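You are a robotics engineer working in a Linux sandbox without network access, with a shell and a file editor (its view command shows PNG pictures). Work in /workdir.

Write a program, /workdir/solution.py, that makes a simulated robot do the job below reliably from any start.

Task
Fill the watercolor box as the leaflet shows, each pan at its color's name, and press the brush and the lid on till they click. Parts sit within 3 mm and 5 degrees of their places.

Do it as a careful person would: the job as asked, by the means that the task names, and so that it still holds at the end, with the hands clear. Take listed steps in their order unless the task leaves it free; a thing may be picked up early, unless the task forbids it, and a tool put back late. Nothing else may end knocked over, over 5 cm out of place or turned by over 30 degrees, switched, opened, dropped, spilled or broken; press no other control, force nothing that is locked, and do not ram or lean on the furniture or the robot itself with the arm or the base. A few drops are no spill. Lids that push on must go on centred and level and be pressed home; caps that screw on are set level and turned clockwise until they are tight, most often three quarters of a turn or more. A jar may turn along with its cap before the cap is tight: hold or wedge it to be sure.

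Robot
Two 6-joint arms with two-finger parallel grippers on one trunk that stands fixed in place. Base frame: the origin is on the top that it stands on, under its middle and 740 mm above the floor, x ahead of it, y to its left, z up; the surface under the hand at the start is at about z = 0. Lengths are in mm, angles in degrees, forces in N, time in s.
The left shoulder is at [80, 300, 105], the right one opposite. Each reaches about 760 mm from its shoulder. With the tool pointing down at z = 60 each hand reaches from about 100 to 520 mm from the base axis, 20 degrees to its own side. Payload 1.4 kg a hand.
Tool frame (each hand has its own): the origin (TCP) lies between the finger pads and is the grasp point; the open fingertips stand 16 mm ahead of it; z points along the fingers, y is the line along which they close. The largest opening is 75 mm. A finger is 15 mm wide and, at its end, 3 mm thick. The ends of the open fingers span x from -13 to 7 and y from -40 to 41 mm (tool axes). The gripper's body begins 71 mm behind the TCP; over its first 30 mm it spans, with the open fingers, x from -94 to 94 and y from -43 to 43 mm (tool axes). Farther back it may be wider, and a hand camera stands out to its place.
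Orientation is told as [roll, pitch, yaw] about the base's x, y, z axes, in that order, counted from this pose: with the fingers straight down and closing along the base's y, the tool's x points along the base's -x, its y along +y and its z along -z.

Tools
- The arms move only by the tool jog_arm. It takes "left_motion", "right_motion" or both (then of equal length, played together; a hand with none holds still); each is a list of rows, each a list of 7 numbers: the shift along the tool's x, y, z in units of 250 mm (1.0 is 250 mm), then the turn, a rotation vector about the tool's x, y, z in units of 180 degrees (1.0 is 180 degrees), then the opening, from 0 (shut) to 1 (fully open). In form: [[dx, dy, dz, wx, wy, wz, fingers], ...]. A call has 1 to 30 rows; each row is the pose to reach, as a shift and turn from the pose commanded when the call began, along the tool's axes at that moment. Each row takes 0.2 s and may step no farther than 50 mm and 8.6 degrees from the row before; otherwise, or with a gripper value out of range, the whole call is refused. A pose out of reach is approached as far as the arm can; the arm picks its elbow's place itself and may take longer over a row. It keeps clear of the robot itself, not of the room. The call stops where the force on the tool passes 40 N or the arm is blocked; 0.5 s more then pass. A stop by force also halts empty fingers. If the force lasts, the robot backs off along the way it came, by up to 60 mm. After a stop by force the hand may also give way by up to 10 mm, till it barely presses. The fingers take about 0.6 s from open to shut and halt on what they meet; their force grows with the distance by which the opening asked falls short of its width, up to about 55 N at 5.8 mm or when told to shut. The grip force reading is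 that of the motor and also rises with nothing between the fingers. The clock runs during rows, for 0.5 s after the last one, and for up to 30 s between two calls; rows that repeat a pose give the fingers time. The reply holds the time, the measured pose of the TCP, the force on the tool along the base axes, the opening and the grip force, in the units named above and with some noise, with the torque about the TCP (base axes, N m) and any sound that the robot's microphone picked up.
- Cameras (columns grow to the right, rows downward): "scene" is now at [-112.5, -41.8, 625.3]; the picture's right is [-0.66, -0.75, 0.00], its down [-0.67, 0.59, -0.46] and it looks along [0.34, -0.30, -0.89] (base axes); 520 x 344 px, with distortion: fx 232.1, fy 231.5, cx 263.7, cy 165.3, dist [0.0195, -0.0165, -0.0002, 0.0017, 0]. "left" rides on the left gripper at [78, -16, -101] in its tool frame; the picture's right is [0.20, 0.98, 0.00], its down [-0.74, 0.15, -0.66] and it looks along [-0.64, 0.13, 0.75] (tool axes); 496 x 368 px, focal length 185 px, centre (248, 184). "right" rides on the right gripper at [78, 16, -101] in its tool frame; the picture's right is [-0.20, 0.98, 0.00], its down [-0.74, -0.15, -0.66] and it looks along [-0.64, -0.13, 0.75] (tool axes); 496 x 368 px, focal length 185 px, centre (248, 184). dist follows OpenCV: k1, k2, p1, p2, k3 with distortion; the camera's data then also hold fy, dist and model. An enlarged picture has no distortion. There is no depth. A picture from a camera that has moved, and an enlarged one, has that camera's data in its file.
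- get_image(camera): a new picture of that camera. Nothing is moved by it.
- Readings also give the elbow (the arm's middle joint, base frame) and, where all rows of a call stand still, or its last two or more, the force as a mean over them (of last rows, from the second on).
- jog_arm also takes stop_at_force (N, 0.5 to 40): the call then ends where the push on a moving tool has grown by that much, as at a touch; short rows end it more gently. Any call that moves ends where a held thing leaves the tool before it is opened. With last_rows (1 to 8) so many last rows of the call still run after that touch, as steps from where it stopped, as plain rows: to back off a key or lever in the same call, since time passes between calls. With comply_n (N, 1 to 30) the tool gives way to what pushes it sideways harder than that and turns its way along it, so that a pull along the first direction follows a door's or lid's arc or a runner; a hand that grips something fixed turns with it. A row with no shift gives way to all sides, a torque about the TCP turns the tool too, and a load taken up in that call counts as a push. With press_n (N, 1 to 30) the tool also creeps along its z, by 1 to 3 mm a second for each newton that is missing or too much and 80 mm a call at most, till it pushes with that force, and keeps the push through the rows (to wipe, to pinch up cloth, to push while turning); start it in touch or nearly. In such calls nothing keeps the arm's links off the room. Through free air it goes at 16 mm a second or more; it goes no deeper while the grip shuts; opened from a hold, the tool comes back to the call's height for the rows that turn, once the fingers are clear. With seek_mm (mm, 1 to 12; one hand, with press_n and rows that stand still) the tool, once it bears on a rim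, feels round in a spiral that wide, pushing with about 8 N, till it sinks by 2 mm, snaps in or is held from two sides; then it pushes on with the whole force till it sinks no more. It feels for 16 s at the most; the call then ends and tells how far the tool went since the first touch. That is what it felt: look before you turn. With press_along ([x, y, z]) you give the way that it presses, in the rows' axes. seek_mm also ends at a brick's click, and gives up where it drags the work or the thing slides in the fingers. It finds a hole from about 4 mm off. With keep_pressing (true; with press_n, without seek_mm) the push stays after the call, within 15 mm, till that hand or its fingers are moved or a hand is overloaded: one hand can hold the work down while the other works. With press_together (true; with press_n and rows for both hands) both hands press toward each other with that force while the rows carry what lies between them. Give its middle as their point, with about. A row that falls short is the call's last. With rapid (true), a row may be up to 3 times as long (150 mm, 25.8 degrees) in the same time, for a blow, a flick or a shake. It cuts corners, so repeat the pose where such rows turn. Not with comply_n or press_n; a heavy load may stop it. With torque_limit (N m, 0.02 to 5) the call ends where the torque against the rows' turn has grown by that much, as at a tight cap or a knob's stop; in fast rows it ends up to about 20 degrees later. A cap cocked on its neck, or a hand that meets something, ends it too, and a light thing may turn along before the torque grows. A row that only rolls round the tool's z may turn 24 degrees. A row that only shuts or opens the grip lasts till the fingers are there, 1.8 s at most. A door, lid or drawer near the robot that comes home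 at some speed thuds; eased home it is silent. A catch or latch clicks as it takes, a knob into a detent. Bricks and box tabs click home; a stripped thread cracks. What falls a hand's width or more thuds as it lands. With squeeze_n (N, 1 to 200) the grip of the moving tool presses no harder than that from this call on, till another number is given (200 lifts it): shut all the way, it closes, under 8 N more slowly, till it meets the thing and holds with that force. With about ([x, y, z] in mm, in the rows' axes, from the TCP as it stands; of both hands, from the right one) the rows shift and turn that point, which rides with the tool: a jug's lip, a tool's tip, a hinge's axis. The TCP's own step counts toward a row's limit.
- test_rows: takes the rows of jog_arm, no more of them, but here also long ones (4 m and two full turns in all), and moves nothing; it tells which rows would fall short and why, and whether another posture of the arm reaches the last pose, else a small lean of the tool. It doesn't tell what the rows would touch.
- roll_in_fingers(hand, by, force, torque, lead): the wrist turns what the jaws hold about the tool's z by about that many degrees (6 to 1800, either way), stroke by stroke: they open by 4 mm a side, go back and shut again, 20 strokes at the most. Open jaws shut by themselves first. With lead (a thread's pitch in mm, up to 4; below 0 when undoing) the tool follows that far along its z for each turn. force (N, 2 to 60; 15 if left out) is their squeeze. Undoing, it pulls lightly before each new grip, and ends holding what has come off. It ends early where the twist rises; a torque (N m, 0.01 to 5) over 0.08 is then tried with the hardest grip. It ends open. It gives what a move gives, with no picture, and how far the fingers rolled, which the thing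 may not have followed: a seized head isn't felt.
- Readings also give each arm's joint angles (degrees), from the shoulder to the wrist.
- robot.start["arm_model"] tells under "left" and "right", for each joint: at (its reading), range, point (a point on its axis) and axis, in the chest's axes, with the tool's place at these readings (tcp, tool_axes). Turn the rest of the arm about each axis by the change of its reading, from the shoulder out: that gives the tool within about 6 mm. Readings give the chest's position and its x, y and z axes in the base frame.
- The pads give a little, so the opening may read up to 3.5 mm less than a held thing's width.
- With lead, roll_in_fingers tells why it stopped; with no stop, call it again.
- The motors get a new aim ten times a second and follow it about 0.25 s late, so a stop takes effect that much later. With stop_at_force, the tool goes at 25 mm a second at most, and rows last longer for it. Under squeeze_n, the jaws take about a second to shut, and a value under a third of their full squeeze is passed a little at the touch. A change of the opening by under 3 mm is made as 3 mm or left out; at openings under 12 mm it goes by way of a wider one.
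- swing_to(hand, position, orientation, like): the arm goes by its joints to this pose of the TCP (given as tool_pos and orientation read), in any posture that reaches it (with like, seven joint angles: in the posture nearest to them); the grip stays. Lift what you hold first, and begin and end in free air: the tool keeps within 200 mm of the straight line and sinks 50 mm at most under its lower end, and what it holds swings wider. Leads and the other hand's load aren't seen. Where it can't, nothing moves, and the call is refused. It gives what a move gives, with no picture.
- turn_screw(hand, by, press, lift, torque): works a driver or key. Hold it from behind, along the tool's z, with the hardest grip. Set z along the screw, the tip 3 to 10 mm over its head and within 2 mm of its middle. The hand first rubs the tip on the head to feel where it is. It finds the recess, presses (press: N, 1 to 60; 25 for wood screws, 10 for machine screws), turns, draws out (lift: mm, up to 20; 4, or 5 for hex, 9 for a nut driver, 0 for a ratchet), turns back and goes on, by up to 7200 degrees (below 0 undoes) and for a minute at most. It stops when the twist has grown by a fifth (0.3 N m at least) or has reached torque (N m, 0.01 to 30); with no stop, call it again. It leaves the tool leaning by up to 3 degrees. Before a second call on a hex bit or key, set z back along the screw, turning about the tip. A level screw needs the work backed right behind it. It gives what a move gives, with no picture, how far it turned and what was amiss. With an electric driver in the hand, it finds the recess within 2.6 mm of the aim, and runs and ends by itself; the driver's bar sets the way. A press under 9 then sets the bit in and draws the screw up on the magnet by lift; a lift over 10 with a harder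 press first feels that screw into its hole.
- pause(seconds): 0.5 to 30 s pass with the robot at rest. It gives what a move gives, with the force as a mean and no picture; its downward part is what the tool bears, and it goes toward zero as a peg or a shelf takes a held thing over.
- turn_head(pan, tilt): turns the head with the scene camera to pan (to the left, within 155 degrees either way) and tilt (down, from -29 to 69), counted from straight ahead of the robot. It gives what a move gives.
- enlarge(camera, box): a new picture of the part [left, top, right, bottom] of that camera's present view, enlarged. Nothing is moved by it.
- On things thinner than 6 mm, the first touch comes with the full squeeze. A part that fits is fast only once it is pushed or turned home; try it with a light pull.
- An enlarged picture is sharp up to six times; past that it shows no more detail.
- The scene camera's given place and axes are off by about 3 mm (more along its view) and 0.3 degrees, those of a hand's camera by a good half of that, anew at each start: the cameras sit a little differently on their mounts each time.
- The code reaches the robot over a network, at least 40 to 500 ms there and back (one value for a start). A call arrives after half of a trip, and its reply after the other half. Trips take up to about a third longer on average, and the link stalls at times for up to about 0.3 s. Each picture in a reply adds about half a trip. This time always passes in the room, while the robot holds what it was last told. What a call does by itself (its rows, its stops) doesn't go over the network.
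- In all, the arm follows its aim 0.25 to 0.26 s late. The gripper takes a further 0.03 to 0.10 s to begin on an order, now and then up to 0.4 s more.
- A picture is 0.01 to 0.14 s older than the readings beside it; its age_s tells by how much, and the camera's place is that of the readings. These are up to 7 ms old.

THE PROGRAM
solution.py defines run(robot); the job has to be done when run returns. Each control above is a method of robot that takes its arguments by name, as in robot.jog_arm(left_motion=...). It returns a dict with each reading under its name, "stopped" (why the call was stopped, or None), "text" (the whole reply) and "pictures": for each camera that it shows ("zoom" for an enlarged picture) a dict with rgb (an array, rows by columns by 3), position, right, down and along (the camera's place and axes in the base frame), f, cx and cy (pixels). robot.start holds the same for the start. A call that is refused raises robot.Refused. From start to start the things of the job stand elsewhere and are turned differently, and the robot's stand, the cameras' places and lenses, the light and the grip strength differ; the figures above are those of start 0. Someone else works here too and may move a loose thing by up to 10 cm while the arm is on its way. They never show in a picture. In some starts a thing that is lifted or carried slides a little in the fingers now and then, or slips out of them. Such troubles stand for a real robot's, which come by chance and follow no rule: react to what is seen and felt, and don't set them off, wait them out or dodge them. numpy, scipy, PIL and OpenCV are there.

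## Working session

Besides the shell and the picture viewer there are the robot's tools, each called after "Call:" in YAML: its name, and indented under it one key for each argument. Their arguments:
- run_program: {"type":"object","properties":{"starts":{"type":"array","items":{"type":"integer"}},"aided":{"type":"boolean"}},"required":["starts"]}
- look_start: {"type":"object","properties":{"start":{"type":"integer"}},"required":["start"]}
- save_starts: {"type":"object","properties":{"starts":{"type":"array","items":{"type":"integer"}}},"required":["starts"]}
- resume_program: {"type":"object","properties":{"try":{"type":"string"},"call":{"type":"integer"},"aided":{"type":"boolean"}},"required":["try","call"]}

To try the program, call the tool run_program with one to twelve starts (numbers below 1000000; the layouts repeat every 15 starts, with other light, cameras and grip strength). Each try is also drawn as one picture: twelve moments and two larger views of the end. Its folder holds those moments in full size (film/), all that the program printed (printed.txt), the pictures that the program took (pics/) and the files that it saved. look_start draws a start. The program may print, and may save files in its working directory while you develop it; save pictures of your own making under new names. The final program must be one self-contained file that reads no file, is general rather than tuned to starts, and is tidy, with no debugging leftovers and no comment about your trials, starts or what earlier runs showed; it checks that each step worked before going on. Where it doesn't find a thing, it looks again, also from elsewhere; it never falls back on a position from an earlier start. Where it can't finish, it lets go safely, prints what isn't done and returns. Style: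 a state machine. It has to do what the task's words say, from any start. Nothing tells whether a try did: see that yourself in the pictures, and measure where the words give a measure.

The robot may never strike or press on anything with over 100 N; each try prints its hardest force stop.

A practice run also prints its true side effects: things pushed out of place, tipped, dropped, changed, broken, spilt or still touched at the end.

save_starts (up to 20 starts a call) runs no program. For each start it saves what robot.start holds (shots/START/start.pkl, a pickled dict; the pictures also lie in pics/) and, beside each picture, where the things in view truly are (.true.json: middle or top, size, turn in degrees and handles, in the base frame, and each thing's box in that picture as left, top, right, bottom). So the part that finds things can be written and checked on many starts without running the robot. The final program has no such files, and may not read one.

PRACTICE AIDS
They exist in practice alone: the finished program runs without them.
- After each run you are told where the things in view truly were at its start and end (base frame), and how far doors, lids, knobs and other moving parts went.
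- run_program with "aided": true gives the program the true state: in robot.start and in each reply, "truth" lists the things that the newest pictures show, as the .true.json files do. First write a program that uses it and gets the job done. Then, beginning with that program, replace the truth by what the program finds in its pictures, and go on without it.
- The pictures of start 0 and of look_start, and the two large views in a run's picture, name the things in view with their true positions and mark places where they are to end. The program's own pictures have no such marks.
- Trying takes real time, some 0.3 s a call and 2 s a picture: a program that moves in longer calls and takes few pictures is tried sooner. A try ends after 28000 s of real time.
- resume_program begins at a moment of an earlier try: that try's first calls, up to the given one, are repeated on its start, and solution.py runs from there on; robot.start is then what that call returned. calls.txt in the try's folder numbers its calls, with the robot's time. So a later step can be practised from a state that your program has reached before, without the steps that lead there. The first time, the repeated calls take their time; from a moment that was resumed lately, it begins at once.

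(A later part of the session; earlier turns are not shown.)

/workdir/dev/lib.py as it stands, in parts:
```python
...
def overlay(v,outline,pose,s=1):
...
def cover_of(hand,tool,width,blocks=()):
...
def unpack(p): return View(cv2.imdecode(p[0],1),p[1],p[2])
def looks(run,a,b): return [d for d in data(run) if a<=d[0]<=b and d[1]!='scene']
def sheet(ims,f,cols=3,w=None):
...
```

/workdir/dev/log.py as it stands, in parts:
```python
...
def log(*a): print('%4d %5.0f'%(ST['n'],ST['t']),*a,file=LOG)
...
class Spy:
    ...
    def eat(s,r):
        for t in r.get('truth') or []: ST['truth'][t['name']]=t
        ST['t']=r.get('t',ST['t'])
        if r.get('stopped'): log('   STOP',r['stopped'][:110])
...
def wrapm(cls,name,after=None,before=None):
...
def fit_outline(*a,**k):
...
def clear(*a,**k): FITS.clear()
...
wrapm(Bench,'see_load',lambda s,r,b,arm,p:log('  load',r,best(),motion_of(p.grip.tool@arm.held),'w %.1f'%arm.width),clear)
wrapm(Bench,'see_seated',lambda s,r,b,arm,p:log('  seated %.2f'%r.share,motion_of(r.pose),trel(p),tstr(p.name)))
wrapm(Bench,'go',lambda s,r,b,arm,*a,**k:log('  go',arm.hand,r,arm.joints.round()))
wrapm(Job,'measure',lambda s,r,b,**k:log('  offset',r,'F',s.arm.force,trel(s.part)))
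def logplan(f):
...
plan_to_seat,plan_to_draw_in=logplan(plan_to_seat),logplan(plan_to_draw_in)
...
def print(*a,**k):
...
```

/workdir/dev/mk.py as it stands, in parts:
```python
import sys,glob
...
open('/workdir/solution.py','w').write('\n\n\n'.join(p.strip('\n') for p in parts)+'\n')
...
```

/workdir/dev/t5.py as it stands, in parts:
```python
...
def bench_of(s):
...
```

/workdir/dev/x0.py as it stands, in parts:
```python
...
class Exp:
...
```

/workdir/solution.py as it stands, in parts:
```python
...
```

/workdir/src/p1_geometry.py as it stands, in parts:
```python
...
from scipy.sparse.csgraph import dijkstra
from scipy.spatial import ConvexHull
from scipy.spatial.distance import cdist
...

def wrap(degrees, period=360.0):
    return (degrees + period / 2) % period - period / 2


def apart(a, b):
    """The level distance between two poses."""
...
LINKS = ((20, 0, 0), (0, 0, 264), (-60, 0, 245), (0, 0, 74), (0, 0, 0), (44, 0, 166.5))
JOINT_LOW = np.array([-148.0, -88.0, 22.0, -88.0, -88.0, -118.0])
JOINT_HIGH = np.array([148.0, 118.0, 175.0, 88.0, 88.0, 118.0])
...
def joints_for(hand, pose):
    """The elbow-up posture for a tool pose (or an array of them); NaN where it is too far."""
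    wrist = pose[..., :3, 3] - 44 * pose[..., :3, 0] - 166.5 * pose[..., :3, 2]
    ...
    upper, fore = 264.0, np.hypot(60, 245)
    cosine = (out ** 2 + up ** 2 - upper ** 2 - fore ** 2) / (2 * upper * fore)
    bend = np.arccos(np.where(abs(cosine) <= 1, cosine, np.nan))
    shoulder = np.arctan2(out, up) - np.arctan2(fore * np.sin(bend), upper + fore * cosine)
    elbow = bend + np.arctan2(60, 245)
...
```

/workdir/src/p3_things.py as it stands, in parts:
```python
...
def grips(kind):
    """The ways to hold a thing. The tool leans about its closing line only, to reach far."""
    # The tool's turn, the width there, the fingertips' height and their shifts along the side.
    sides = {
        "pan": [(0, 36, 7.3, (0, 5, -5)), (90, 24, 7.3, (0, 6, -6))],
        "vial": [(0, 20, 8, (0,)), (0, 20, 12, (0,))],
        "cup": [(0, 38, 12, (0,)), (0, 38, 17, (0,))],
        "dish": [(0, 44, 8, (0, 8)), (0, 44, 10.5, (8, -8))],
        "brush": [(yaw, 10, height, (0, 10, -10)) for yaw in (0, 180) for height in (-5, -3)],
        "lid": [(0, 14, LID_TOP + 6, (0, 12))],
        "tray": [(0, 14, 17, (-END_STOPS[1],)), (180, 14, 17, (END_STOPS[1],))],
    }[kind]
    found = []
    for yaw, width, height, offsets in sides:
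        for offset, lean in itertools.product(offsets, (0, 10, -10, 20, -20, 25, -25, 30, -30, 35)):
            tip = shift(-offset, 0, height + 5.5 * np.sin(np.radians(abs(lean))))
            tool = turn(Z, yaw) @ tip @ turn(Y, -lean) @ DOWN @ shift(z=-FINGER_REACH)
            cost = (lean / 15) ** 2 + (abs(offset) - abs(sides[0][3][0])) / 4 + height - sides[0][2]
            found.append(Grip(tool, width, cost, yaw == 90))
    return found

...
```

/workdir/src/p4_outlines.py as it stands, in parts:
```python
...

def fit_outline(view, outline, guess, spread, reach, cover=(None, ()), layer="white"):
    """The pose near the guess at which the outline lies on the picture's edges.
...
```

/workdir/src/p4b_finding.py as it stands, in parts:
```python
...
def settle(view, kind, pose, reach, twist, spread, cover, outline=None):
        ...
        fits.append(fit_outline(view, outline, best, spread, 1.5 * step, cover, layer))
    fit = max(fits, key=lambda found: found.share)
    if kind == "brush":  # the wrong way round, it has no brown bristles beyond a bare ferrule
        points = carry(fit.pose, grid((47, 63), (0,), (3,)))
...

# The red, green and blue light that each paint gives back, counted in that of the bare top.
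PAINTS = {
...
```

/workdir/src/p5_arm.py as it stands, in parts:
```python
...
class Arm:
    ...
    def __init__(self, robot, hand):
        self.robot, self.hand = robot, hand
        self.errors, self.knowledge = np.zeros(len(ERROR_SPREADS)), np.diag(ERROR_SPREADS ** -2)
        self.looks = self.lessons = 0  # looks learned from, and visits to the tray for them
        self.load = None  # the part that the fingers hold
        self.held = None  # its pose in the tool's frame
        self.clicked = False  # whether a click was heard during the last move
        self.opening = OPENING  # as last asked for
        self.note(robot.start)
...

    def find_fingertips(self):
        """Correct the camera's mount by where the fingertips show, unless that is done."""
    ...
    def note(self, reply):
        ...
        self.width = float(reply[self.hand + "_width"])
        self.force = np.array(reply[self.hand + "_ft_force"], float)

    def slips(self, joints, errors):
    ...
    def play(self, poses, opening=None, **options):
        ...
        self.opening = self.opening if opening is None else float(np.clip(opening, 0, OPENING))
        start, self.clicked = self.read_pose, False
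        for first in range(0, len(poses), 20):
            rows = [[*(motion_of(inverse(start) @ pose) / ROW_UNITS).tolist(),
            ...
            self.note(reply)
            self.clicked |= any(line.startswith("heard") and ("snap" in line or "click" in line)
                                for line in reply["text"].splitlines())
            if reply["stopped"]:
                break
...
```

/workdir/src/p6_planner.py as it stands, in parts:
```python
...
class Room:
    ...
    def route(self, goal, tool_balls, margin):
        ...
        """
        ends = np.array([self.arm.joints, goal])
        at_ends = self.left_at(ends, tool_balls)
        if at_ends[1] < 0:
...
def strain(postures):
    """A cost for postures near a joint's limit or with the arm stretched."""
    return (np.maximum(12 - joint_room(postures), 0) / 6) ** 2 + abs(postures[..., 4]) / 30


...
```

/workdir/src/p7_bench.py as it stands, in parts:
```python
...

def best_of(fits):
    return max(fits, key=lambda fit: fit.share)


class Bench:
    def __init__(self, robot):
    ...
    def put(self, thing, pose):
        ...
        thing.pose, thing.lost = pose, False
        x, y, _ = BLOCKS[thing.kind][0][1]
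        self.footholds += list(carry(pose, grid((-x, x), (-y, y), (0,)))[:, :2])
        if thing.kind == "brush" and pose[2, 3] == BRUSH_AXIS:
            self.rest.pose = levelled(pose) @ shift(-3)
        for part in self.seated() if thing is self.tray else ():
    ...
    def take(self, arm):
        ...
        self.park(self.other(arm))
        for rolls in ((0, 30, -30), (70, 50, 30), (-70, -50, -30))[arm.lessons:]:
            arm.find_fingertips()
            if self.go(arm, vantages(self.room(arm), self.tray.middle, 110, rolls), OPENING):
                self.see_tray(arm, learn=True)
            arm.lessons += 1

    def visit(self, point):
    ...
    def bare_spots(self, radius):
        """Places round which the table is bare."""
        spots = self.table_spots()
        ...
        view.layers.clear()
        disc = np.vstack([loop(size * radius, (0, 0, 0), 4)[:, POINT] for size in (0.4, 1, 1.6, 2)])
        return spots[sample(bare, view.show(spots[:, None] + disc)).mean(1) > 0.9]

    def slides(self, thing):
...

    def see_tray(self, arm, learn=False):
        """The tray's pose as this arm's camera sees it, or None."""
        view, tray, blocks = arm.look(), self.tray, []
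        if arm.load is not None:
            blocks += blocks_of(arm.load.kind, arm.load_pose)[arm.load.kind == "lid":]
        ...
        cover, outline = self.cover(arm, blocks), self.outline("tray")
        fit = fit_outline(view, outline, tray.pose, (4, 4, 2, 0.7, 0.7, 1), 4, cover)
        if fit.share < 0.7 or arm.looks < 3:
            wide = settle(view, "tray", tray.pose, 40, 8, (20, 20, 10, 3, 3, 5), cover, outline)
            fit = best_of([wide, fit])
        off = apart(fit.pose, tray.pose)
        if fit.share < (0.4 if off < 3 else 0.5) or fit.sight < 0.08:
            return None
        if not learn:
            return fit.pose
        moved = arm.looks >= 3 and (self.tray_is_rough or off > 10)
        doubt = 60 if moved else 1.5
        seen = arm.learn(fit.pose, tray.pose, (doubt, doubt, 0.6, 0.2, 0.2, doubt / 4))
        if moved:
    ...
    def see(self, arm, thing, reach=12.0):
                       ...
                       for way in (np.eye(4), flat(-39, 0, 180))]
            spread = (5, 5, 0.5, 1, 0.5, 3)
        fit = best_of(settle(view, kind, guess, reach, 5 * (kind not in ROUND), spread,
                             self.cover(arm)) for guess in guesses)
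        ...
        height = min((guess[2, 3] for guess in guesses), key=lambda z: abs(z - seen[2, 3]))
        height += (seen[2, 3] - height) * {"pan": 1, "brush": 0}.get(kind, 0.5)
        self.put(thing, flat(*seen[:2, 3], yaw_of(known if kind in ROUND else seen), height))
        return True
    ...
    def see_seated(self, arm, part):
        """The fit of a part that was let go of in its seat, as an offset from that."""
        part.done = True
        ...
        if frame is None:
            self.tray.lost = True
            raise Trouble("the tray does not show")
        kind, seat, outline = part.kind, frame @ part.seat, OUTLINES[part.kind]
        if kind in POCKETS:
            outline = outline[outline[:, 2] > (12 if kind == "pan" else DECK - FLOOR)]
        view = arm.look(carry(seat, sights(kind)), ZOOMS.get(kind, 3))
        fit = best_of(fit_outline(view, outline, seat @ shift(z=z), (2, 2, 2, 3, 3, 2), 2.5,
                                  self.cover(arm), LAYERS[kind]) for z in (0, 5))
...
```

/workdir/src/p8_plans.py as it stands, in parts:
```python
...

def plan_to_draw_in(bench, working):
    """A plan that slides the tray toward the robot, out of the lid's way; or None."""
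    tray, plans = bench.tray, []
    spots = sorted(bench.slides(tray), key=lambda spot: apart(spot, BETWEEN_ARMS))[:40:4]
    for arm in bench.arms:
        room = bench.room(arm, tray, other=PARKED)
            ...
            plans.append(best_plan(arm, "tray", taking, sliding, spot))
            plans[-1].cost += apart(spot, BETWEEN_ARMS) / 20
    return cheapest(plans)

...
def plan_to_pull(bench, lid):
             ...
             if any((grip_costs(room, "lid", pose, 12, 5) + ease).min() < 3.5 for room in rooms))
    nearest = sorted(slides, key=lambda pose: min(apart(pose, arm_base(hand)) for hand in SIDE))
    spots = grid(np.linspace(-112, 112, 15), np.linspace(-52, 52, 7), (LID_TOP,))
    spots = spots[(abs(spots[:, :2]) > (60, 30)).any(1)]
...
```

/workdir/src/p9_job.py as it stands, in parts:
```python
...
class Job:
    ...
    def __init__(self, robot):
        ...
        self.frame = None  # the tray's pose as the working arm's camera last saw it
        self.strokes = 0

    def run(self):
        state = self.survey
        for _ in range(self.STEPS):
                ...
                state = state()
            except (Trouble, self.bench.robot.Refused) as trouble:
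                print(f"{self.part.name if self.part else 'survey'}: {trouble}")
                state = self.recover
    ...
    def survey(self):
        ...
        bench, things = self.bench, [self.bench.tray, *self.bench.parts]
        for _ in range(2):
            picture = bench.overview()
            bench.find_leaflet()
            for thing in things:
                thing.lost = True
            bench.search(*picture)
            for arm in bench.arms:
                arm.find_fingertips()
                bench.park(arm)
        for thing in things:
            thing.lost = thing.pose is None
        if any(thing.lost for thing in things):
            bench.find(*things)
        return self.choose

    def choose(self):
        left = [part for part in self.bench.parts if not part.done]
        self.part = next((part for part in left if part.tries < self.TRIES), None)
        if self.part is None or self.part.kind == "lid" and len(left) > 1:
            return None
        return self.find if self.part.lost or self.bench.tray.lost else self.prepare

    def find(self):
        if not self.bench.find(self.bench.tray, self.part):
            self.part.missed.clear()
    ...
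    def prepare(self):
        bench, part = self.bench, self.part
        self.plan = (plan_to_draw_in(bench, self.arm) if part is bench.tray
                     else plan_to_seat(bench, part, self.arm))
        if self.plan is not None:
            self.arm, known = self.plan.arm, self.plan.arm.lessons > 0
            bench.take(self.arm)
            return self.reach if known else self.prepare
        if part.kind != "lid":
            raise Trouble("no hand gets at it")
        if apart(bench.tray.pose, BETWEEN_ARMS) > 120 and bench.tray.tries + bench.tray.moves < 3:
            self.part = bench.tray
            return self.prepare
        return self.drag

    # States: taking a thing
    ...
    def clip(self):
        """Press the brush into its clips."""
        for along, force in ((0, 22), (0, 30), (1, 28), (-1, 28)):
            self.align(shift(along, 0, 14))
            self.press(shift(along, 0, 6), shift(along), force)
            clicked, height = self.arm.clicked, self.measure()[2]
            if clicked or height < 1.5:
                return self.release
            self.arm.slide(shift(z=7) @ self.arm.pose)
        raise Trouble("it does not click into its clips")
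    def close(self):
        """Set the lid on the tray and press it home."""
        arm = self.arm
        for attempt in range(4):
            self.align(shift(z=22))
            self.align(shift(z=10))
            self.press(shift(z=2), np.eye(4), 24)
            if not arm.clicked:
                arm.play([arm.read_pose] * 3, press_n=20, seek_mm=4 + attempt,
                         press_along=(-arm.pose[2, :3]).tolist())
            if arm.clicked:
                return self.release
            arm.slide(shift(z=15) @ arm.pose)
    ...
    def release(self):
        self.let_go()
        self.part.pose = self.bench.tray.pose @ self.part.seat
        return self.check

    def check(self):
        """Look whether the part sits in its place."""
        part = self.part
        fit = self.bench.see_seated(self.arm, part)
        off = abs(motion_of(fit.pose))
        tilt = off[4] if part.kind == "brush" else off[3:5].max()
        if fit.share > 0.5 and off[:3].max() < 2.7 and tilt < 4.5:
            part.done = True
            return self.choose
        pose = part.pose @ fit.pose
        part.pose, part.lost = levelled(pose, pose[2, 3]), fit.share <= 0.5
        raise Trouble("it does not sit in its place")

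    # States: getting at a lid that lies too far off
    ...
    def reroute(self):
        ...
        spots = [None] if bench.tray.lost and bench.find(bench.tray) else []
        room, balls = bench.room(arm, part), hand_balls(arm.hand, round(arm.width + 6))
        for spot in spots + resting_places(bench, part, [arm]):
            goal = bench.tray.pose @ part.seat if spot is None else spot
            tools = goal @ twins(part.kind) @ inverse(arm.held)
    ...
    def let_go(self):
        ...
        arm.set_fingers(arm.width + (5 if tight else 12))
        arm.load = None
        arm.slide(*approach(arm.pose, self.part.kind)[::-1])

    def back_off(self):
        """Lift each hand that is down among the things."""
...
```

```bash
cd /workdir/runs; grep -h seated 022_start*/log.txt | awk '{print $4}' | sort -n | head -8 | tr '\n' ' '; echo; grep -n -A42 -m1 "PREPARE brush" 022_start2/log.txt | cut -c1-200; grep -c "" 022_start2/log.txt; grep "!!" 022_start2/log.txt | head -20
```

```text
0.76 0.79 0.80 0.84 0.84 0.84 0.84 0.84 
441: 411   469 PREPARE brush right
442- 411   469   plan left cost 11.6 w 10 lean 35 tip [ 0.   0.  -1.8] spot None
443- 412   474   go right True [  0. -40.  89.  85.   0.  -0.]
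444- 413   479   go left True [-46.  33.  75.  27.  -0.   0.]
445- 414   479   tray 0.38/0.84/6 None
446- 415   482   go left True [-37.  46.  51.  54.   4. -63.]
447- 416   482   tray 0.40/0.90/6 None
448- 417   487   go left True [-53.  47.  47.  56.  -3.  63.]
449- 418   487   tray 0.27/0.57/6 None
450- 418   487 PREPARE brush left
451- 418   487   plan left cost 8.6 w 10 lean 35 tip [ 0.   0.  -1.8] spot None
452- 418   487 REACH brush left
453- 419   494   go left True [-24.  32.  83.  30. -16. -45.]
454- 420   494   see False 0.46/1.00/8 (565,109,17.0|23) (565,109,17.0|23) true [566.0, 114.0, 17.0] yaw 23.0 tilt 0 z [12.0, 22.0]
455- 421   494   see False 0.50/1.00/16 (565,109,17.0|23) (565,109,17.0|23) true [566.0, 114.0, 17.0] yaw 23.0 tilt 0 z [12.0, 22.0]
456- 422   494   search brus:?
457- 422   494 !! brush: it is not where it was
458- 422   494 RECOVER brush left
459- 423   498 CHOOSE brush left
460- 423   498 FIND brush left
461- 424   502   go left True [ -1. -40.  90.  84.  -1.  -1.]
462- 433   502   search brus:?
463- 434   511   go left True [ 59. -40.  90.  84.  -0.  -0.]
464- 435   514   go right True [-58. -40.  90.  84.   2.   2.]
465- 444   514   search brus:?
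466- 445   524   go left True [  2. -40.  91.  84.   1.   0.]
467- 446   526   go right True [  1. -40.  90.  84.   0.   1.]
468- 447   530   go left True [-21.  34.  55.  62.  -0.  -0.]
469- 448   530   search brus:31
470- 448   530 PREPARE brush left
471- 448   530   plan left cost 8.6 w 10 lean 35 tip [ 0.   0.  -1.8] spot None
472- 448   530 REACH brush left
473- 449   534   go left True [-22.  38.  72.  34. -14. -45.]
474- 450   534   see False 0.58/1.00/8 (595,102,17.0|23) (595,102,17.0|23) true [566.0, 114.0, 17.0] yaw 23.0 tilt 0 z [12.0, 22.0]
475- 451   534   see False 0.57/1.00/16 (595,102,17.0|23) (595,102,17.0|23) true [566.0, 114.0, 17.0] yaw 23.0 tilt 0 z [12.0, 22.0]
476- 452   534   search brus:?
477- 452   534 !! brush: it is not where it was
478- 452   534 RECOVER brush left
479- 453   539 CHOOSE brush left
480- 453   539 FIND brush left
481- 454   543   go left True [ -3. -40.  91.  84.  -3.  -3.]
482- 463   543   search brus:?
483- 464   552   go left True [ 61. -40.  90.  84.   1.   1.]
574
 422   494 !! brush: it is not where it was
 452   534 !! brush: it is not where it was
 489   598 !! brush: it is not where it was
 558   744 !! brush: it, or the tray, is nowhere to be seen
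 571   760 !! brush: it is not where it was
 601   798 !! brush: it is not where it was
 603   806 !! Not done: brush, lid
```

```bash
cd /workdir/dev; python3 - <<'E'
from lib import *
L=looks('022_start2',414,418)
parts=job_parts()
for p in parts[:13]: p.done=True
O=tray_outline(parts)
ims=[]
for d in L:
    v=unpack(d[2]); T=d[6]['tray']
    f=settle(v,'tray',T,40,8,(20,20,10,3,3,5),cover_of('left',d[3],75),O)
    print(d[0],v.camera[:3,3],f.share,motion_of(inverse(T)@f.pose))
    ims.append(overlay(v,O,T,1.3)); ims.append(overlay(v,O,f.pose,1.3))
sheet(ims,'a.png',2)
E
```

```text
414 [349.96 -18.89 119.65] 0.37446808510638296 [10.63 17.19  9.78 -1.18 -0.51  3.63]
416 [375.65 -95.18 186.18] 0.39622641509433965 [10.66 15.42 11.8   2.39  0.93  2.06]
418 [427.64 -11.7  170.91] 0.24394785847299813 [16.49  9.52  7.25 -2.35  1.42  2.33]
```

View /workdir/pics/a.png

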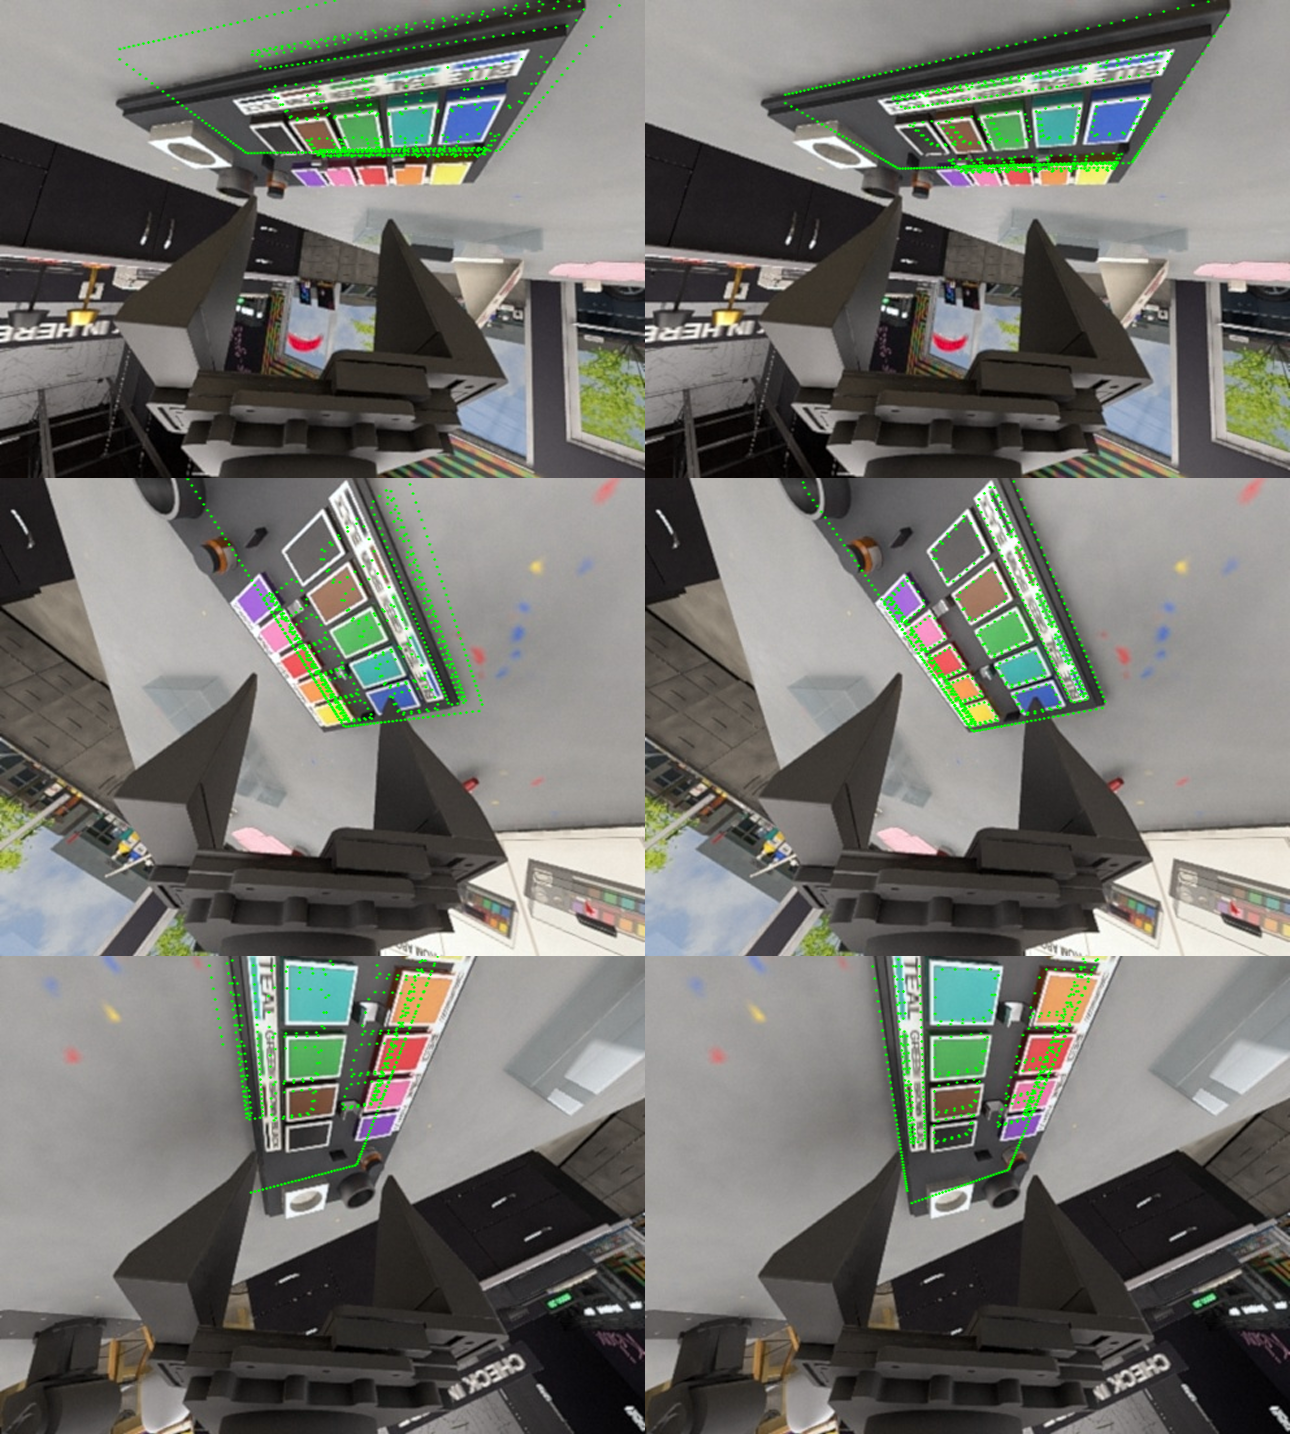

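```bash
cd /workdir/dev; cat > t6.py <<'E'
from lib import *
def cases():
    C=[]
    for run,a,b,nd in (('022_start2',414,418,13),('022_start2',24,28,0),('022_start7',24,28,0),('022_start4',24,28,0),('022_start1',24,28,0),('022_start0',24,28,0),('022_start11',24,28,0)):
        parts=job_parts()
        for p in parts[:nd]: p.done=True
        O=tray_outline(parts)
        for d in looks(run,a,b): C.append((run,d[0],unpack(d[2]),d[6]['tray'],O,cover_of(d[1],d[3],75)))
    return C
SP=(20,20,10,3,3,5)
def m0(v,T,O,cov): return settle(v,'tray',T,40,8,SP,cov,O)
def m1(v,T,O,cov):
    f=m0(v,T,O,cov)
    for i in range(3):
        if f.share>0.7: break
        f=best_of([f]+[fit_outline(v,O,f.pose,(20,20,20,4,4,5),r,cov) for r in (12,6)])
    return f
def m2(v,T,O,cov,n=3000):
    rng=np.random.default_rng(0); S=np.array([14,14,12,2.5,2.5,3.]); f=None; pose=T
    for scale,blur in ((1,4),(1,3),(.5,3),(.3,2)):
        poses=pose@np.array([nudge(m) for m in rng.normal(size=(n//4,6))*S*scale])
        c=outline_contrast(v,O[::1+len(O)//120],poses,blur)
        fits=[fit_outline(v,O,p,(20,20,20,4,4,5),8,cov) for p in poses[np.argsort(-c)[:3]]]
        f=best_of(fits+([f] if f else [])); pose=f.pose
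        if f.share>0.7: break
    return f
def m3(v,T,O,cov):
    f=m0(v,T,O,cov); rng=np.random.default_rng(0)
    for m in rng.normal(size=(25,6))*(8,8,8,2,2,2):
        if f.share>0.68: break
        f=best_of([f,fit_outline(v,O,f.pose@nudge(m),(20,20,20,4,4,5),8,cov)])
    return f
if __name__=='__main__':
  C=cases(); rng=np.random.default_rng(1); res={}
  for run,n,v,T,O,cov in C:
    fs=[m(v,T,O,cov) for m in (m1,m2,m3)]; G=best_of(fs); print(run,n,[round(f.share,2) for f in fs],motion_of(inverse(T)@G.pose).round(0))
    for k in range(4):
        g=G.pose@nudge(rng.normal(size=6)*(14,14,14,2.5,2.5,3))
        for m in (m0,m1,m2,m3):
            t=time.time(); f=m(v,g,O,cov); res.setdefault(m.__name__,[]).append((np.linalg.norm((f.pose-G.pose)[:3,3])<3,time.time()-t))
  for k,r in res.items(): print(k,np.mean(r,0))
E
python3 t6.py
```

```text
022_start2 414 [np.float64(0.42), np.float64(0.55), np.float64(0.55)] [15. 11. 25.  6. -3.  1.]
022_start2 416 [np.float64(0.63), np.float64(0.63), np.float64(0.63)] [12. 14. 18.  5. -2.  1.]
022_start2 418 [np.float64(0.63), np.float64(0.63), np.float64(0.62)] [18.  9. 23.  4. -4.  1.]
022_start2 24 [np.float64(0.63), np.float64(0.64), np.float64(0.65)] [ 2. -1. -2. -1. -1. -2.]
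022_start2 26 [np.float64(0.67), np.float64(0.67), np.float64(0.67)] [ 2.  5. -0. -0. -0. -1.]
022_start2 28 [np.float64(0.7), np.float64(0.7), np.float64(0.69)] [ 2.  4. -1. -0. -0. -1.]
022_start7 24 [np.float64(0.69), np.float64(0.69), np.float64(0.68)] [ 0.  4. -9.  2. -2. -1.]
022_start7 26 [np.float64(0.78), np.float64(0.79), np.float64(0.78)] [-2. -0.  3. -0. -0.  1.]
022_start7 28 [np.float64(0.77), np.float64(0.77), np.float64(0.77)] [-3. -1.  1.  0.  0.  1.]
022_start4 24 [np.float64(0.75), np.float64(0.75), np.float64(0.75)] [ 1. 10.  5.  4. -0. -2.]
022_start4 26 [np.float64(0.77), np.float64(0.77), np.float64(0.77)] [-0. -0.  0. -0. -0.  0.]
022_start4 28 [np.float64(0.87), np.float64(0.87), np.float64(0.87)] [ 3. -3. -0. -0.  0.  0.]
022_start1 24 [np.float64(0.85), np.float64(0.85), np.float64(0.85)] [ 3. -5.  3. -2. -1.  1.]
022_start1 26 [np.float64(0.84), np.float64(0.84), np.float64(0.84)] [-7.  2.  0.  0. -0.  0.]
022_start1 28 [np.float64(0.87), np.float64(0.88), np.float64(0.87)] [-8. -1.  1.  0. -0. -0.]
022_start0 24 [np.float64(0.79), np.float64(0.79), np.float64(0.79)] [ 5.  2. -1.  1. -2. -3.]
022_start0 26 [np.float64(0.76), np.float64(0.76), np.float64(0.76)] [-0. -0.  2.  1.  0.  0.]
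022_start0 28 [np.float64(0.76), np.float64(0.76), np.float64(0.76)] [ 4. -0. -1. -0. -0.  0.]
022_start11 24 [np.float64(0.69), np.float64(0.69), np.float64(0.69)] [-4. -0. -1. -1.  1. -2.]
022_start11 26 [np.float64(0.66), np.float64(0.66), np.float64(0.67)] [-0. -0.  0. -0.  0.  0.]
022_start11 28 [np.float64(0.64), np.float64(0.64), np.float64(0.64)] [-1.  1. -0.  0. -0.  0.]
m0 [0.76 0.27]
m1 [0.83 0.36]
m2 [0.98 0.32]
m3 [0.92 0.55]
```

```bash
cd /workdir; cp -r src src_022; python3 - <<'E'
from sub import sub
# kinematics
sub('''    """The elbow-up posture for a tool pose (or an array of them); NaN where it is too far."""''',
    '''    """The elbow-up posture for a tool pose (or an array of them); stretched if it is too far."""''')
sub('''    cosine = (out ** 2 + up ** 2 - upper ** 2 - fore ** 2) / (2 * upper * fore)
    bend = np.arccos(np.where(abs(cosine) <= 1, cosine, np.nan))
''','''    cosine = np.clip((out ** 2 + up ** 2 - upper ** 2 - fore ** 2) / (2 * upper * fore), -1, 1)
    bend = np.arccos(cosine)
''')
sub('JOINT_LOW = np.array([-148.0, -88.0, 22.0,','JOINT_LOW = np.array([-148.0, -88.0, 25.0,')
sub('''def wrap(degrees, period=360.0):
    return (degrees + period / 2) % period - period / 2


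''','')
sub('''    return (np.maximum(12 - joint_room(postures), 0) / 6) ** 2 + abs(postures[..., 4]) / 30
''','''    return ((np.maximum(12 - joint_room(postures), 0) / 6) ** 2 + abs(postures[..., 4]) / 30
            + (np.maximum(55 - postures[..., 2], 0) / 14) ** 2)
''')
sub('''        ends = np.array([self.arm.joints, goal])
''','''        ends = np.array([np.clip(self.arm.joints, JOINT_LOW, JOINT_HIGH), goal])
''')
# grips of the tray
sub('''    # The tool's turn, the width there, the fingertips' height and their shifts along the side.
    sides = {
        "pan": [(0, 36, 7.3, (0, 5, -5)), (90, 24, 7.3, (0, 6, -6))],
        "vial": [(0, 20, 8, (0,)), (0, 20, 12, (0,))],
        "cup": [(0, 38, 12, (0,)), (0, 38, 17, (0,))],
        "dish": [(0, 44, 8, (0, 8)), (0, 44, 10.5, (8, -8))],
        "brush": [(yaw, 10, height, (0, 10, -10)) for yaw in (0, 180) for height in (-5, -3)],
        "lid": [(0, 14, LID_TOP + 6, (0, 12))],
        "tray": [(0, 14, 17, (-END_STOPS[1],)), (180, 14, 17, (END_STOPS[1],))],
    }[kind]
    found = []
    for yaw, width, height, offsets in sides:
        for offset, lean in itertools.product(offsets, (0, 10, -10, 20, -20, 25, -25, 30, -30, 35)):
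            tip = shift(-offset, 0, height + 5.5 * np.sin(np.radians(abs(lean))))
            tool = turn(Z, yaw) @ tip @ turn(Y, -lean) @ DOWN @ shift(z=-FINGER_REACH)
            cost = (lean / 15) ** 2 + (abs(offset) - abs(sides[0][3][0])) / 4 + height - sides[0][2]
            found.append(Grip(tool, width, cost, yaw == 90))
''','''    # Where along its x, the tool's turn, the width there, the fingertips' height and their
    # shifts along the side.
    sides = {
        "pan": [(0, 0, 36, 7.3, (0, 5, -5)), (0, 90, 24, 7.3, (0, 6, -6))],
        "vial": [(0, 0, 20, 8, (0,)), (0, 0, 20, 12, (0,))],
        "cup": [(0, 0, 38, 12, (0,)), (0, 0, 38, 17, (0,))],
        "dish": [(0, 0, 44, 8, (0, 8)), (0, 0, 44, 10.5, (8, -8))],
        "brush": [(0, yaw, 10, height, (0, 10, -10)) for yaw in (0, 180) for height in (-5, -3)],
        "lid": [(0, 0, 14, LID_TOP + 6, (0, 12))],
        "tray": [(x, yaw, 4 if yaw % 180 else 14, 17, (0,))
                 for x in END_STOPS for yaw in range(0, 360, 90)],
    }[kind]
    found = []
    for x, yaw, width, height, offsets in sides:
        for offset, lean in itertools.product(offsets, (0, 10, -10, 20, -20, 25, -25, 30, -30, 35)):
            tip = shift(-offset, 0, height + 5.5 * np.sin(np.radians(abs(lean))))
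            tool = flat(x, 0, yaw) @ tip @ turn(Y, -lean) @ DOWN @ shift(z=-FINGER_REACH)
            cost = (lean / 15) ** 2 + abs(offset) / 4 + abs(x) / 60 + height - sides[0][3]
            found.append(Grip(tool, width, cost, yaw == 90))
''')
# wide search of the tray
sub('''# The red, green and blue light that each paint''','''def hunt(view, outline, guess, cover):
    """Fit the tray in a picture whose camera may be some centimetres and degrees off."""
    chance, best = np.random.default_rng(0), Fit(guess, 0.0, 0.0, None)
    for scale, blur in ((1, 4), (1, 3), (0.5, 3), (0.3, 2)):
        motions = chance.normal(size=(750, 6)) * scale * (14, 14, 12, 2.5, 2.5, 3)
        poses = best.pose @ np.array([nudge(motion) for motion in motions])
        contrasts = outline_contrast(view, outline[::1 + len(outline) // 120], poses, blur)
        best = best_of([best] + [fit_outline(view, outline, pose, (20, 20, 20, 4, 4, 5), 8, cover)
                                 for pose in poses[np.argsort(-contrasts)[:3]]])
        if best.share > 0.7:
            break
    return best


# The red, green and blue light that each paint''')
sub('''def best_of(fits):
    return max(fits, key=lambda fit: fit.share)


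''','')
sub('''def fit_outline(view,''','''def best_of(fits):
    return max(fits, key=lambda fit: fit.share)


def fit_outline(view,''')
sub('''    fit = max(fits, key=lambda found: found.share)
''','''    fit = best_of(fits)
''')
sub('''        """The tray's pose as this arm's camera sees it, or None."""
        view, tray, blocks = arm.look(), self.tray, []
''','''        """The tray's pose as this arm's camera sees it, or None if it is not in its place."""
        tray, blocks = self.tray, []
''')
sub('''        fit = fit_outline(view, outline, tray.pose, (4, 4, 2, 0.7, 0.7, 1), 4, cover)
        if fit.share < 0.7 or arm.looks < 3:
            wide = settle(view, "tray", tray.pose, 40, 8, (20, 20, 10, 3, 3, 5), cover, outline)
            fit = best_of([wide, fit])
        off = apart(fit.pose, tray.pose)
        if fit.share < (0.4 if off < 3 else 0.5) or fit.sight < 0.08:
            return None
        if not learn:
            return fit.pose
        moved = arm.looks >= 3 and (self.tray_is_rough or off > 10)
        doubt = 60 if moved else 1.5
''','''        for _ in range(2):
            view = arm.look()
            fit = fit_outline(view, outline, tray.pose, (4, 4, 2, 0.7, 0.7, 1), 4, cover)
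            if fit.share < 0.6 or arm.looks < 3:
                wide = hunt(view, outline, tray.pose, cover)
                fit = wide if wide.share > fit.share + 0.05 else fit
            off = apart(fit.pose, tray.pose)
            if (fit.share > (0.33 if off < 3 else 0.5) and fit.sight > 0.08
                    and (arm.looks < 3 or off < (22 if self.tray_is_rough else 12))):
                break
            arm.note(self.robot.pause(seconds=1.5))  # the arm may not have come to rest
        else:
            return None
        if not learn:
            return fit.pose
        moved = arm.looks >= 3 and (self.tray_is_rough or off > 6)
        doubt = 60 if moved else 1.5
''')
# lessons
sub('''        self.errors, self.knowledge = np.zeros(len(ERROR_SPREADS)), np.diag(ERROR_SPREADS ** -2)
        self.looks = self.lessons = 0  # looks learned from, and visits to the tray for them
''','''        self.forget()
''')
sub('''        self.clicked = False  # whether a click was heard during the last move
''','''        self.clicks = 0  # how many were heard during its moves
''')
sub('''    def find_fingertips(self):''','''    def forget(self):
        self.errors, self.knowledge = np.zeros(len(ERROR_SPREADS)), np.diag(ERROR_SPREADS ** -2)
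        self.looks = 0  # how many it has learned from
        self.taught = False  # it has been to the tray to learn

    def find_fingertips(self):''')
sub('''        self.force = np.array(reply[self.hand + "_ft_force"], float)
''','''        self.clicks += any(line.startswith("heard") and ("snap" in line or "click" in line)
                           for line in reply["text"].splitlines())
''')
sub('''        start, self.clicked = self.read_pose, False
''','''        start = self.read_pose
''')
sub('''            self.clicked |= any(line.startswith("heard") and ("snap" in line or "click" in line)
                                for line in reply["text"].splitlines())
''','')
sub('''        for rolls in ((0, 30, -30), (70, 50, 30), (-70, -50, -30))[arm.lessons:]:
            arm.find_fingertips()
            if self.go(arm, vantages(self.room(arm), self.tray.middle, 110, rolls), OPENING):
                self.see_tray(arm, learn=True)
            arm.lessons += 1
''','''        if arm.taught:
            return
        tray, known = self.tray, self.tray.pose
        for rolls in ((0, 30, -30), (70, 50, 30), (-70, -50, -30)):
            arm.find_fingertips()
            if self.go(arm, vantages(self.room(arm), tray.middle, 110, rolls), OPENING):
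                self.see_tray(arm, learn=True)
        arm.taught = True
        if arm.looks < 3 or np.linalg.norm(arm.errors / ERROR_SPREADS) > 5:
            tray.lost = True
            if not self.find(tray) or apart(tray.pose, known) > 10:
                arm.forget()
                raise Trouble("the tray was moved while an arm learned from it")
''')
# bare places
sub('''        x, y, _ = BLOCKS[thing.kind][0][1]
        self.footholds += list(carry(pose, grid((-x, x), (-y, y), (0,)))[:, :2])
''','''        sides = [np.linspace(-h, h, 2 + int(h / 18)) for h in BLOCKS[thing.kind][0][1][:2]]
        self.footholds += list(carry(pose, grid(*sides, (0,)))[:, :2])
''')
sub('''        """Places round which the table is bare."""''','''        """Places round which the table showed bare, or held only things that are now elsewhere."""''')
sub('''        disc = np.vstack([loop(size * radius, (0, 0, 0), 4)[:, POINT] for size in (0.4, 1, 1.6, 2)])
        return spots[sample(bare, view.show(spots[:, None] + disc)).mean(1) > 0.9]
''','''        disc = np.vstack([loop(size * radius, (0, 0, 0), 6)[:, POINT] for size in (0.4, 1, 1.6, 2)])
        points = spots[:, None] + disc
        vacated = KDTree(self.footholds[3:]).query(points[..., :2])[0] < 28
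        return spots[np.maximum(sample(bare, view.show(points)), vacated).mean(1) > 0.9]
''')
sub('from scipy.spatial import ConvexHull','from scipy.spatial import ConvexHull, KDTree')
sub('''            spread = (5, 5, 0.5, 1, 0.5, 3)
''','''            spread = (5, 5, 3 if reach > 20 else 0.5, 1, 1.5 if reach > 20 else 0.5, 3)
''')
sub('''        height += (seen[2, 3] - height) * {"pan": 1, "brush": 0}.get(kind, 0.5)
''','''        height += (seen[2, 3] - height) * (1 if kind in ("pan", "brush") else 0.5)
''')
sub('''        if thing.kind == "brush" and pose[2, 3] == BRUSH_AXIS:
''','''        if thing.kind == "brush" and pose[2, 3] > 12 and (
                self.rest.pose is None or apart(pose, self.rest.pose) < 120):
''')
# drawing in
sub('''def plan_to_draw_in(bench, working):
    """A plan that slides the tray toward the robot, out of the lid's way; or None."""
    tray, plans = bench.tray, []
    spots = sorted(bench.slides(tray), key=lambda spot: apart(spot, BETWEEN_ARMS))[:40:4]
''','''def stretch_to(pose):
    """How far a pose lies from the nearer arm's base."""
    return min(apart(pose, arm_base(hand)) for hand in SIDE)


def plan_to_draw_in(bench, working):
    """A plan that slides the tray to where the hands get at it with more ease; or None."""
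    def effort(pose):
        return max(stretch_to(pose), 340) + apart(pose, BETWEEN_ARMS) / 2

    tray, plans = bench.tray, []
    spots = [spot for spot in bench.slides(tray) if effort(spot) < effort(tray.pose) - 55]
    spots = sorted(spots, key=effort)[:40:4]
''')
sub('''            plans[-1].cost += apart(spot, BETWEEN_ARMS) / 20
''','''            plans[-1].cost += effort(spot) / 15
''')
sub('''    nearest = sorted(slides, key=lambda pose: min(apart(pose, arm_base(hand)) for hand in SIDE))
''','''    nearest = sorted(slides, key=stretch_to)
''')
# the job
sub('''        self.strokes = 0

''','''        self.strokes = 0
        self.postponed = set()  # parts that no hand gets at until something else has been moved

''')
sub('''            except (Trouble, self.bench.robot.Refused) as trouble:
                print(f"{self.part''','''            except (Trouble, ValueError, self.bench.robot.Refused) as trouble:
                print(f"{self.part''')
sub('''        except (Trouble, self.bench.robot.Refused) as trouble:
            print(f"the hands''','''        except (Trouble, ValueError, self.bench.robot.Refused) as trouble:
            print(f"the hands''')
sub('''        self.part = next((part for part in left if part.tries < self.TRIES), None)
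''','''        self.part = next((part for part in left
                          if part.tries < self.TRIES and part not in self.postponed), None)
''')
sub('''        bench, part = self.bench, self.part
        self.plan = (plan_to_draw_in(bench, self.arm) if part is bench.tray
                     else plan_to_seat(bench, part, self.arm))
        if self.plan is not None:
            self.arm, known = self.plan.arm, self.plan.arm.lessons > 0
            bench.take(self.arm)
            return self.reach if known else self.prepare
        if part.kind != "lid":
            raise Trouble("no hand gets at it")
        if apart(bench.tray.pose, BETWEEN_ARMS) > 120 and bench.tray.tries + bench.tray.moves < 3:
            self.part = bench.tray
            return self.prepare
        return self.drag
''','''        """Choose the hand and the grip. A tray that lies awkwardly is drawn nearer first."""
        bench, tray = self.bench, self.bench.tray
        self.plan = plan_to_seat(bench, self.part, self.arm)
        if (self.plan is None or stretch_to(tray.pose) > 400) and tray.tries + tray.moves < 7:
            drawing = plan_to_draw_in(bench, self.arm)
            if drawing is not None:
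                self.part, self.plan = tray, drawing
        if self.plan is None and self.part.kind == "lid":
            return self.drag
        if self.plan is None:
            self.postponed.add(self.part)
            return self.choose
        self.arm, taught = self.plan.arm, self.plan.arm.taught
        bench.take(self.arm)
        return self.reach if taught else self.choose
''')
sub('''        arm.find_fingertips()
        self.check_place(arm)
        off = motion_of(inverse(planned) @ part.pose)
        return self.grasp if np.linalg.norm(off[:3]) < 7 and abs(off[5]) < 10 else self.prepare
''','''        arm.find_fingertips()
        part.barred.append((arm.hand, tool))  # should it not show from here
        self.check_place(arm)
        part.barred.pop()
        off = motion_of(inverse(planned) @ part.pose)
        return self.grasp if np.linalg.norm(off[:3]) < 7 and abs(off[5]) < 10 else self.choose
''')
sub('''        for along, force in ((0, 22), (0, 30), (1, 28), (-1, 28)):
            self.align(shift(along, 0, 14))
            self.press(shift(along, 0, 6), shift(along), force)
            clicked, height = self.arm.clicked, self.measure()[2]
            if clicked or height < 1.5:
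                return self.release
''','''        clicks = self.arm.clicks
        for along, force in ((0, 22), (0, 30), (1, 28), (-1, 28)):
            self.align(shift(along, 0, 14))
            self.press(shift(along, 0, 6), shift(along), force)
            if self.arm.clicks > clicks:
                return self.release
''')
sub('''        arm = self.arm
        for attempt in range(4):
''','''        arm, clicks = self.arm, self.arm.clicks
        for attempt in range(4):
''')
sub('''            if not arm.clicked:
''','''            if arm.clicks == clicks:
''')
sub('''            if arm.clicked:
''','''            if arm.clicks > clicks:
''')
sub('''        self.part.pose = self.bench.tray.pose @ self.part.seat
        return self.check
''','''        self.part.pose = self.bench.tray.pose @ self.part.seat
        self.part.done = self.part.kind not in POCKETS  # these have clicked
        return self.choose if self.part.done else self.check
''')
sub('''        """Look whether the part sits in its place."""
        part = self.part
        fit = self.bench.see_seated(self.arm, part)
        off = abs(motion_of(fit.pose))
        tilt = off[4] if part.kind == "brush" else off[3:5].max()
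        if fit.share > 0.5 and off[:3].max() < 2.7 and tilt < 4.5:
            part.done = True
            return self.choose
        pose = part.pose @ fit.pose
        part.pose, part.lost = levelled(pose, pose[2, 3]), fit.share <= 0.5
        raise Trouble("it does not sit in its place")
''','''        """Look whether the part sits in its pocket; in doubt, also from elsewhere."""
        bench, arm, part = self.bench, self.arm, self.part
        for rolls in (None, (40, -40, 0)):
            if rolls is not None:
                bench.go(arm, vantages(bench.room(arm), part.middle, 70, rolls), OPENING)
            fit = bench.see_seated(arm, part)
            if (fit is not None and fit.share > 0.5 and apart(fit.pose, np.eye(4)) < 2.7
                    and fit.pose[2, 3] < 3.5 and tilt_of(fit.pose) < 5):
                part.done = True
                return self.choose
        if fit is None:
            part.done = bench.tray.lost = True
            raise Trouble("the tray does not show")
        pose = part.pose @ fit.pose
        part.pose, part.lost = levelled(pose, pose[2, 3]), fit.share <= 0.5
        raise Trouble("it does not sit in its place")
''')
sub('''        """The fit of a part that was let go of in its seat, as an offset from that."""''',
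    '''        """The fit of a part that was let go of in its pocket, as an offset from its seat."""''')
sub('''            self.tray.lost = True
            raise Trouble("the tray does not show")
        kind, seat, outline = part.kind, frame @ part.seat, OUTLINES[part.kind]
        if kind in POCKETS:
            outline = outline[outline[:, 2] > (12 if kind == "pan" else DECK - FLOOR)]
        view = arm.look(carry(seat, sights(kind)), ZOOMS.get(kind, 3))
''','''            return None
        kind, seat, outline = part.kind, frame @ part.seat, OUTLINES[part.kind]
        outline = outline[outline[:, 2] > (12 if kind == "pan" else DECK - FLOOR)]
        view = arm.look(carry(seat, sights(kind)), 3)
''')
sub('''        room, balls = bench.room(arm, part), hand_balls(arm.hand, round(arm.width + 6))
        for spot in spots + resting_places(bench, part, [arm]):
''','''        room, balls = bench.room(arm, part), hand_balls(arm.hand, round(arm.width + 5))
        places = resting_places(bench, part, [arm])
        if self.plan.spot is not None:
            places.sort(key=lambda place: apart(place, self.plan.spot) < 30)
        for spot in spots + places:
''')
sub('''        arm.load = None
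        arm.slide(*approach(arm.pose, self.part.kind)[::-1])
''','''        arm.load = None
        self.postponed.clear()
        arm.slide(*approach(arm.pose, self.part.kind)[::-1])
''')
sub('''    def see_tray(self, arm, learn=False):''','''    def see_tray(self, arm, learn=False):''')
E
cd dev; sed -i "s/'F',s.arm.force,/'F',ST.get(s.arm.hand),/; s/ST\['t'\]=r.get('t',ST\['t'\])/ST['t']=r.get('t',ST['t']); ST.update({h:r[h+'_ft_force'] for h in SIDE if h+'_ft_force' in r})/; s/log('  seated %.2f'%r.share,/r and log('  seated %.2f'%r.share,/" log.py
cat >> log.py <<'E'
wrapm(Bench,'take',lambda s,r,b,arm:b or log('  taught',arm.hand,arm.looks,'%.1f'%np.linalg.norm(arm.errors/ERROR_SPREADS),arm.errors),lambda s,arm:arm.taught)
E
grep -n "wrap(" *.py | head; python3 mk.py; python3 lint.py | grep -v "unused local"; python3 mk.py log.py
```

```text
x2.py:53:    if abs(wrap(yaw_of(arm.pose@arm.held)-yaw_of(p.pose@a)))>90: arm.held=arm.held@turn(Z,180)
long 523 101 edges += [loop((22.8, 2.53), (x, BAR_ROWS[side], D
long 874 111 face, inner, outer = (carry(LEAFLET_SHEET @ shift(
long 1259 101 """The poses, in its seat's frame, that take a par
```

```bash
cd /workdir; python3 - <<'E'
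from sub import sub
sub('''        if thing.kind == "brush" and pose[2, 3] > 12 and (
                self.rest.pose is None or apart(pose, self.rest.pose) < 120):
            self.rest.pose = levelled(pose) @ shift(-3)
''','''        if thing.kind == "brush" and pose[2, 3] > 12 and (measured or not thing.tries):
            self.rest.pose = levelled(pose) @ shift(-3)
''')
sub('''    def put(self, thing, pose):
        """Note a thing's pose; what lies in the tray goes along with it."""''','''    def put(self, thing, pose, measured=False):
        """Note a thing's pose; the brush's rest, and what lies in the tray, go along with it."""''')
sub('''        self.put(thing, flat(*seen[:2, 3], yaw_of(known if kind in ROUND else seen), height))
''','''        self.put(thing, flat(*seen[:2, 3], yaw_of(known if kind in ROUND else seen), height), True)
''')
sub('''        edges += [loop((22.8, 2.53), (x, BAR_ROWS[side], DECK), 4.6, "outside") for x in PAN_COLUMNS]
''','''        edges += [loop((22.8, 2.53), (x, BAR_ROWS[side], DECK), 4.6, "outside")
                  for x in PAN_COLUMNS]
''')
sub('''    face, inner, outer = (carry(LEAFLET_SHEET @ shift(0, LEAFLET_HEIGHT / 2), np.pad(points, ((0, 0), (0, 1))))
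                          for points in (patch((400, 280), (0, 0), 45), ring((385, 265), 30),
                                         ring((455, 335), 30)))
''','''    face, inner, outer = (
        carry(LEAFLET_SHEET @ shift(0, LEAFLET_HEIGHT / 2), np.pad(points, ((0, 0), (0, 1))))
        for points in (patch((400, 280), (0, 0), 45), ring((385, 265), 30), ring((455, 335), 30)))
''')
sub('''"""The poses, in its seat's frame, that take a part into its pocket in spite of some mm of error.''',
    '''"""The poses, in its seat's frame, that take a part into its pocket though it is a bit off.''')
E
cd dev; python3 mk.py; python3 lint.py | grep -v "unused local"; python3 mk.py log.py
cat > t7.py <<'E'
from t5 import *
for s in (1,2,4,6,7,10):
    B=bench_of(s); out=[]
    for k,p in enumerate([None]+B.parts[:-1]):
        if p: p.done=True; B.put(B.tray,B.tray.pose)
        if stretch_to(B.tray.pose)>400 or k==14:
            t0=time.time(); d=plan_to_draw_in(B,None)
            if d: out.append(f'{k}:{d.arm.hand[0]} c{d.cost:.0f} w{d.grip.width} x{d.grip.tool[0,3]:.0f} {d.spot[:2,3]} {stretch_to(d.spot):.0f} {time.time()-t0:.0f}s'); B.put(B.tray,d.spot)
    print(s,*out,sep=' | ')
E
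python3 t7.py
```

```text
1 | 7:l c37 w4 x-114 [ 400. -120.] 385 1s | 14:r c26 w14 x40 [220.   0.] 340 2s
2 | 0:r c34 w4 x42 [ 380. -220.] 330 1s | 14:r c25 w14 x42 [220.   0.] 340 2s
4 | 10:r c29 w4 x-114 [280.  20.] 356 1s
6 | 0:r c36 w14 x-114 [ 400. -260.] 342 1s | 14:r c25 w14 x42 [220.   0.] 340 2s
7 | 0:r c37 w14 x45 [ 400. -220.] 349 1s | 14:r c25 w14 x42 [220.   0.] 340 2s
10 | 0:r c33 w4 x42 [ 380. -180.] 342 1s | 14:r c25 w14 x42 [220.   0.] 340 2s
```

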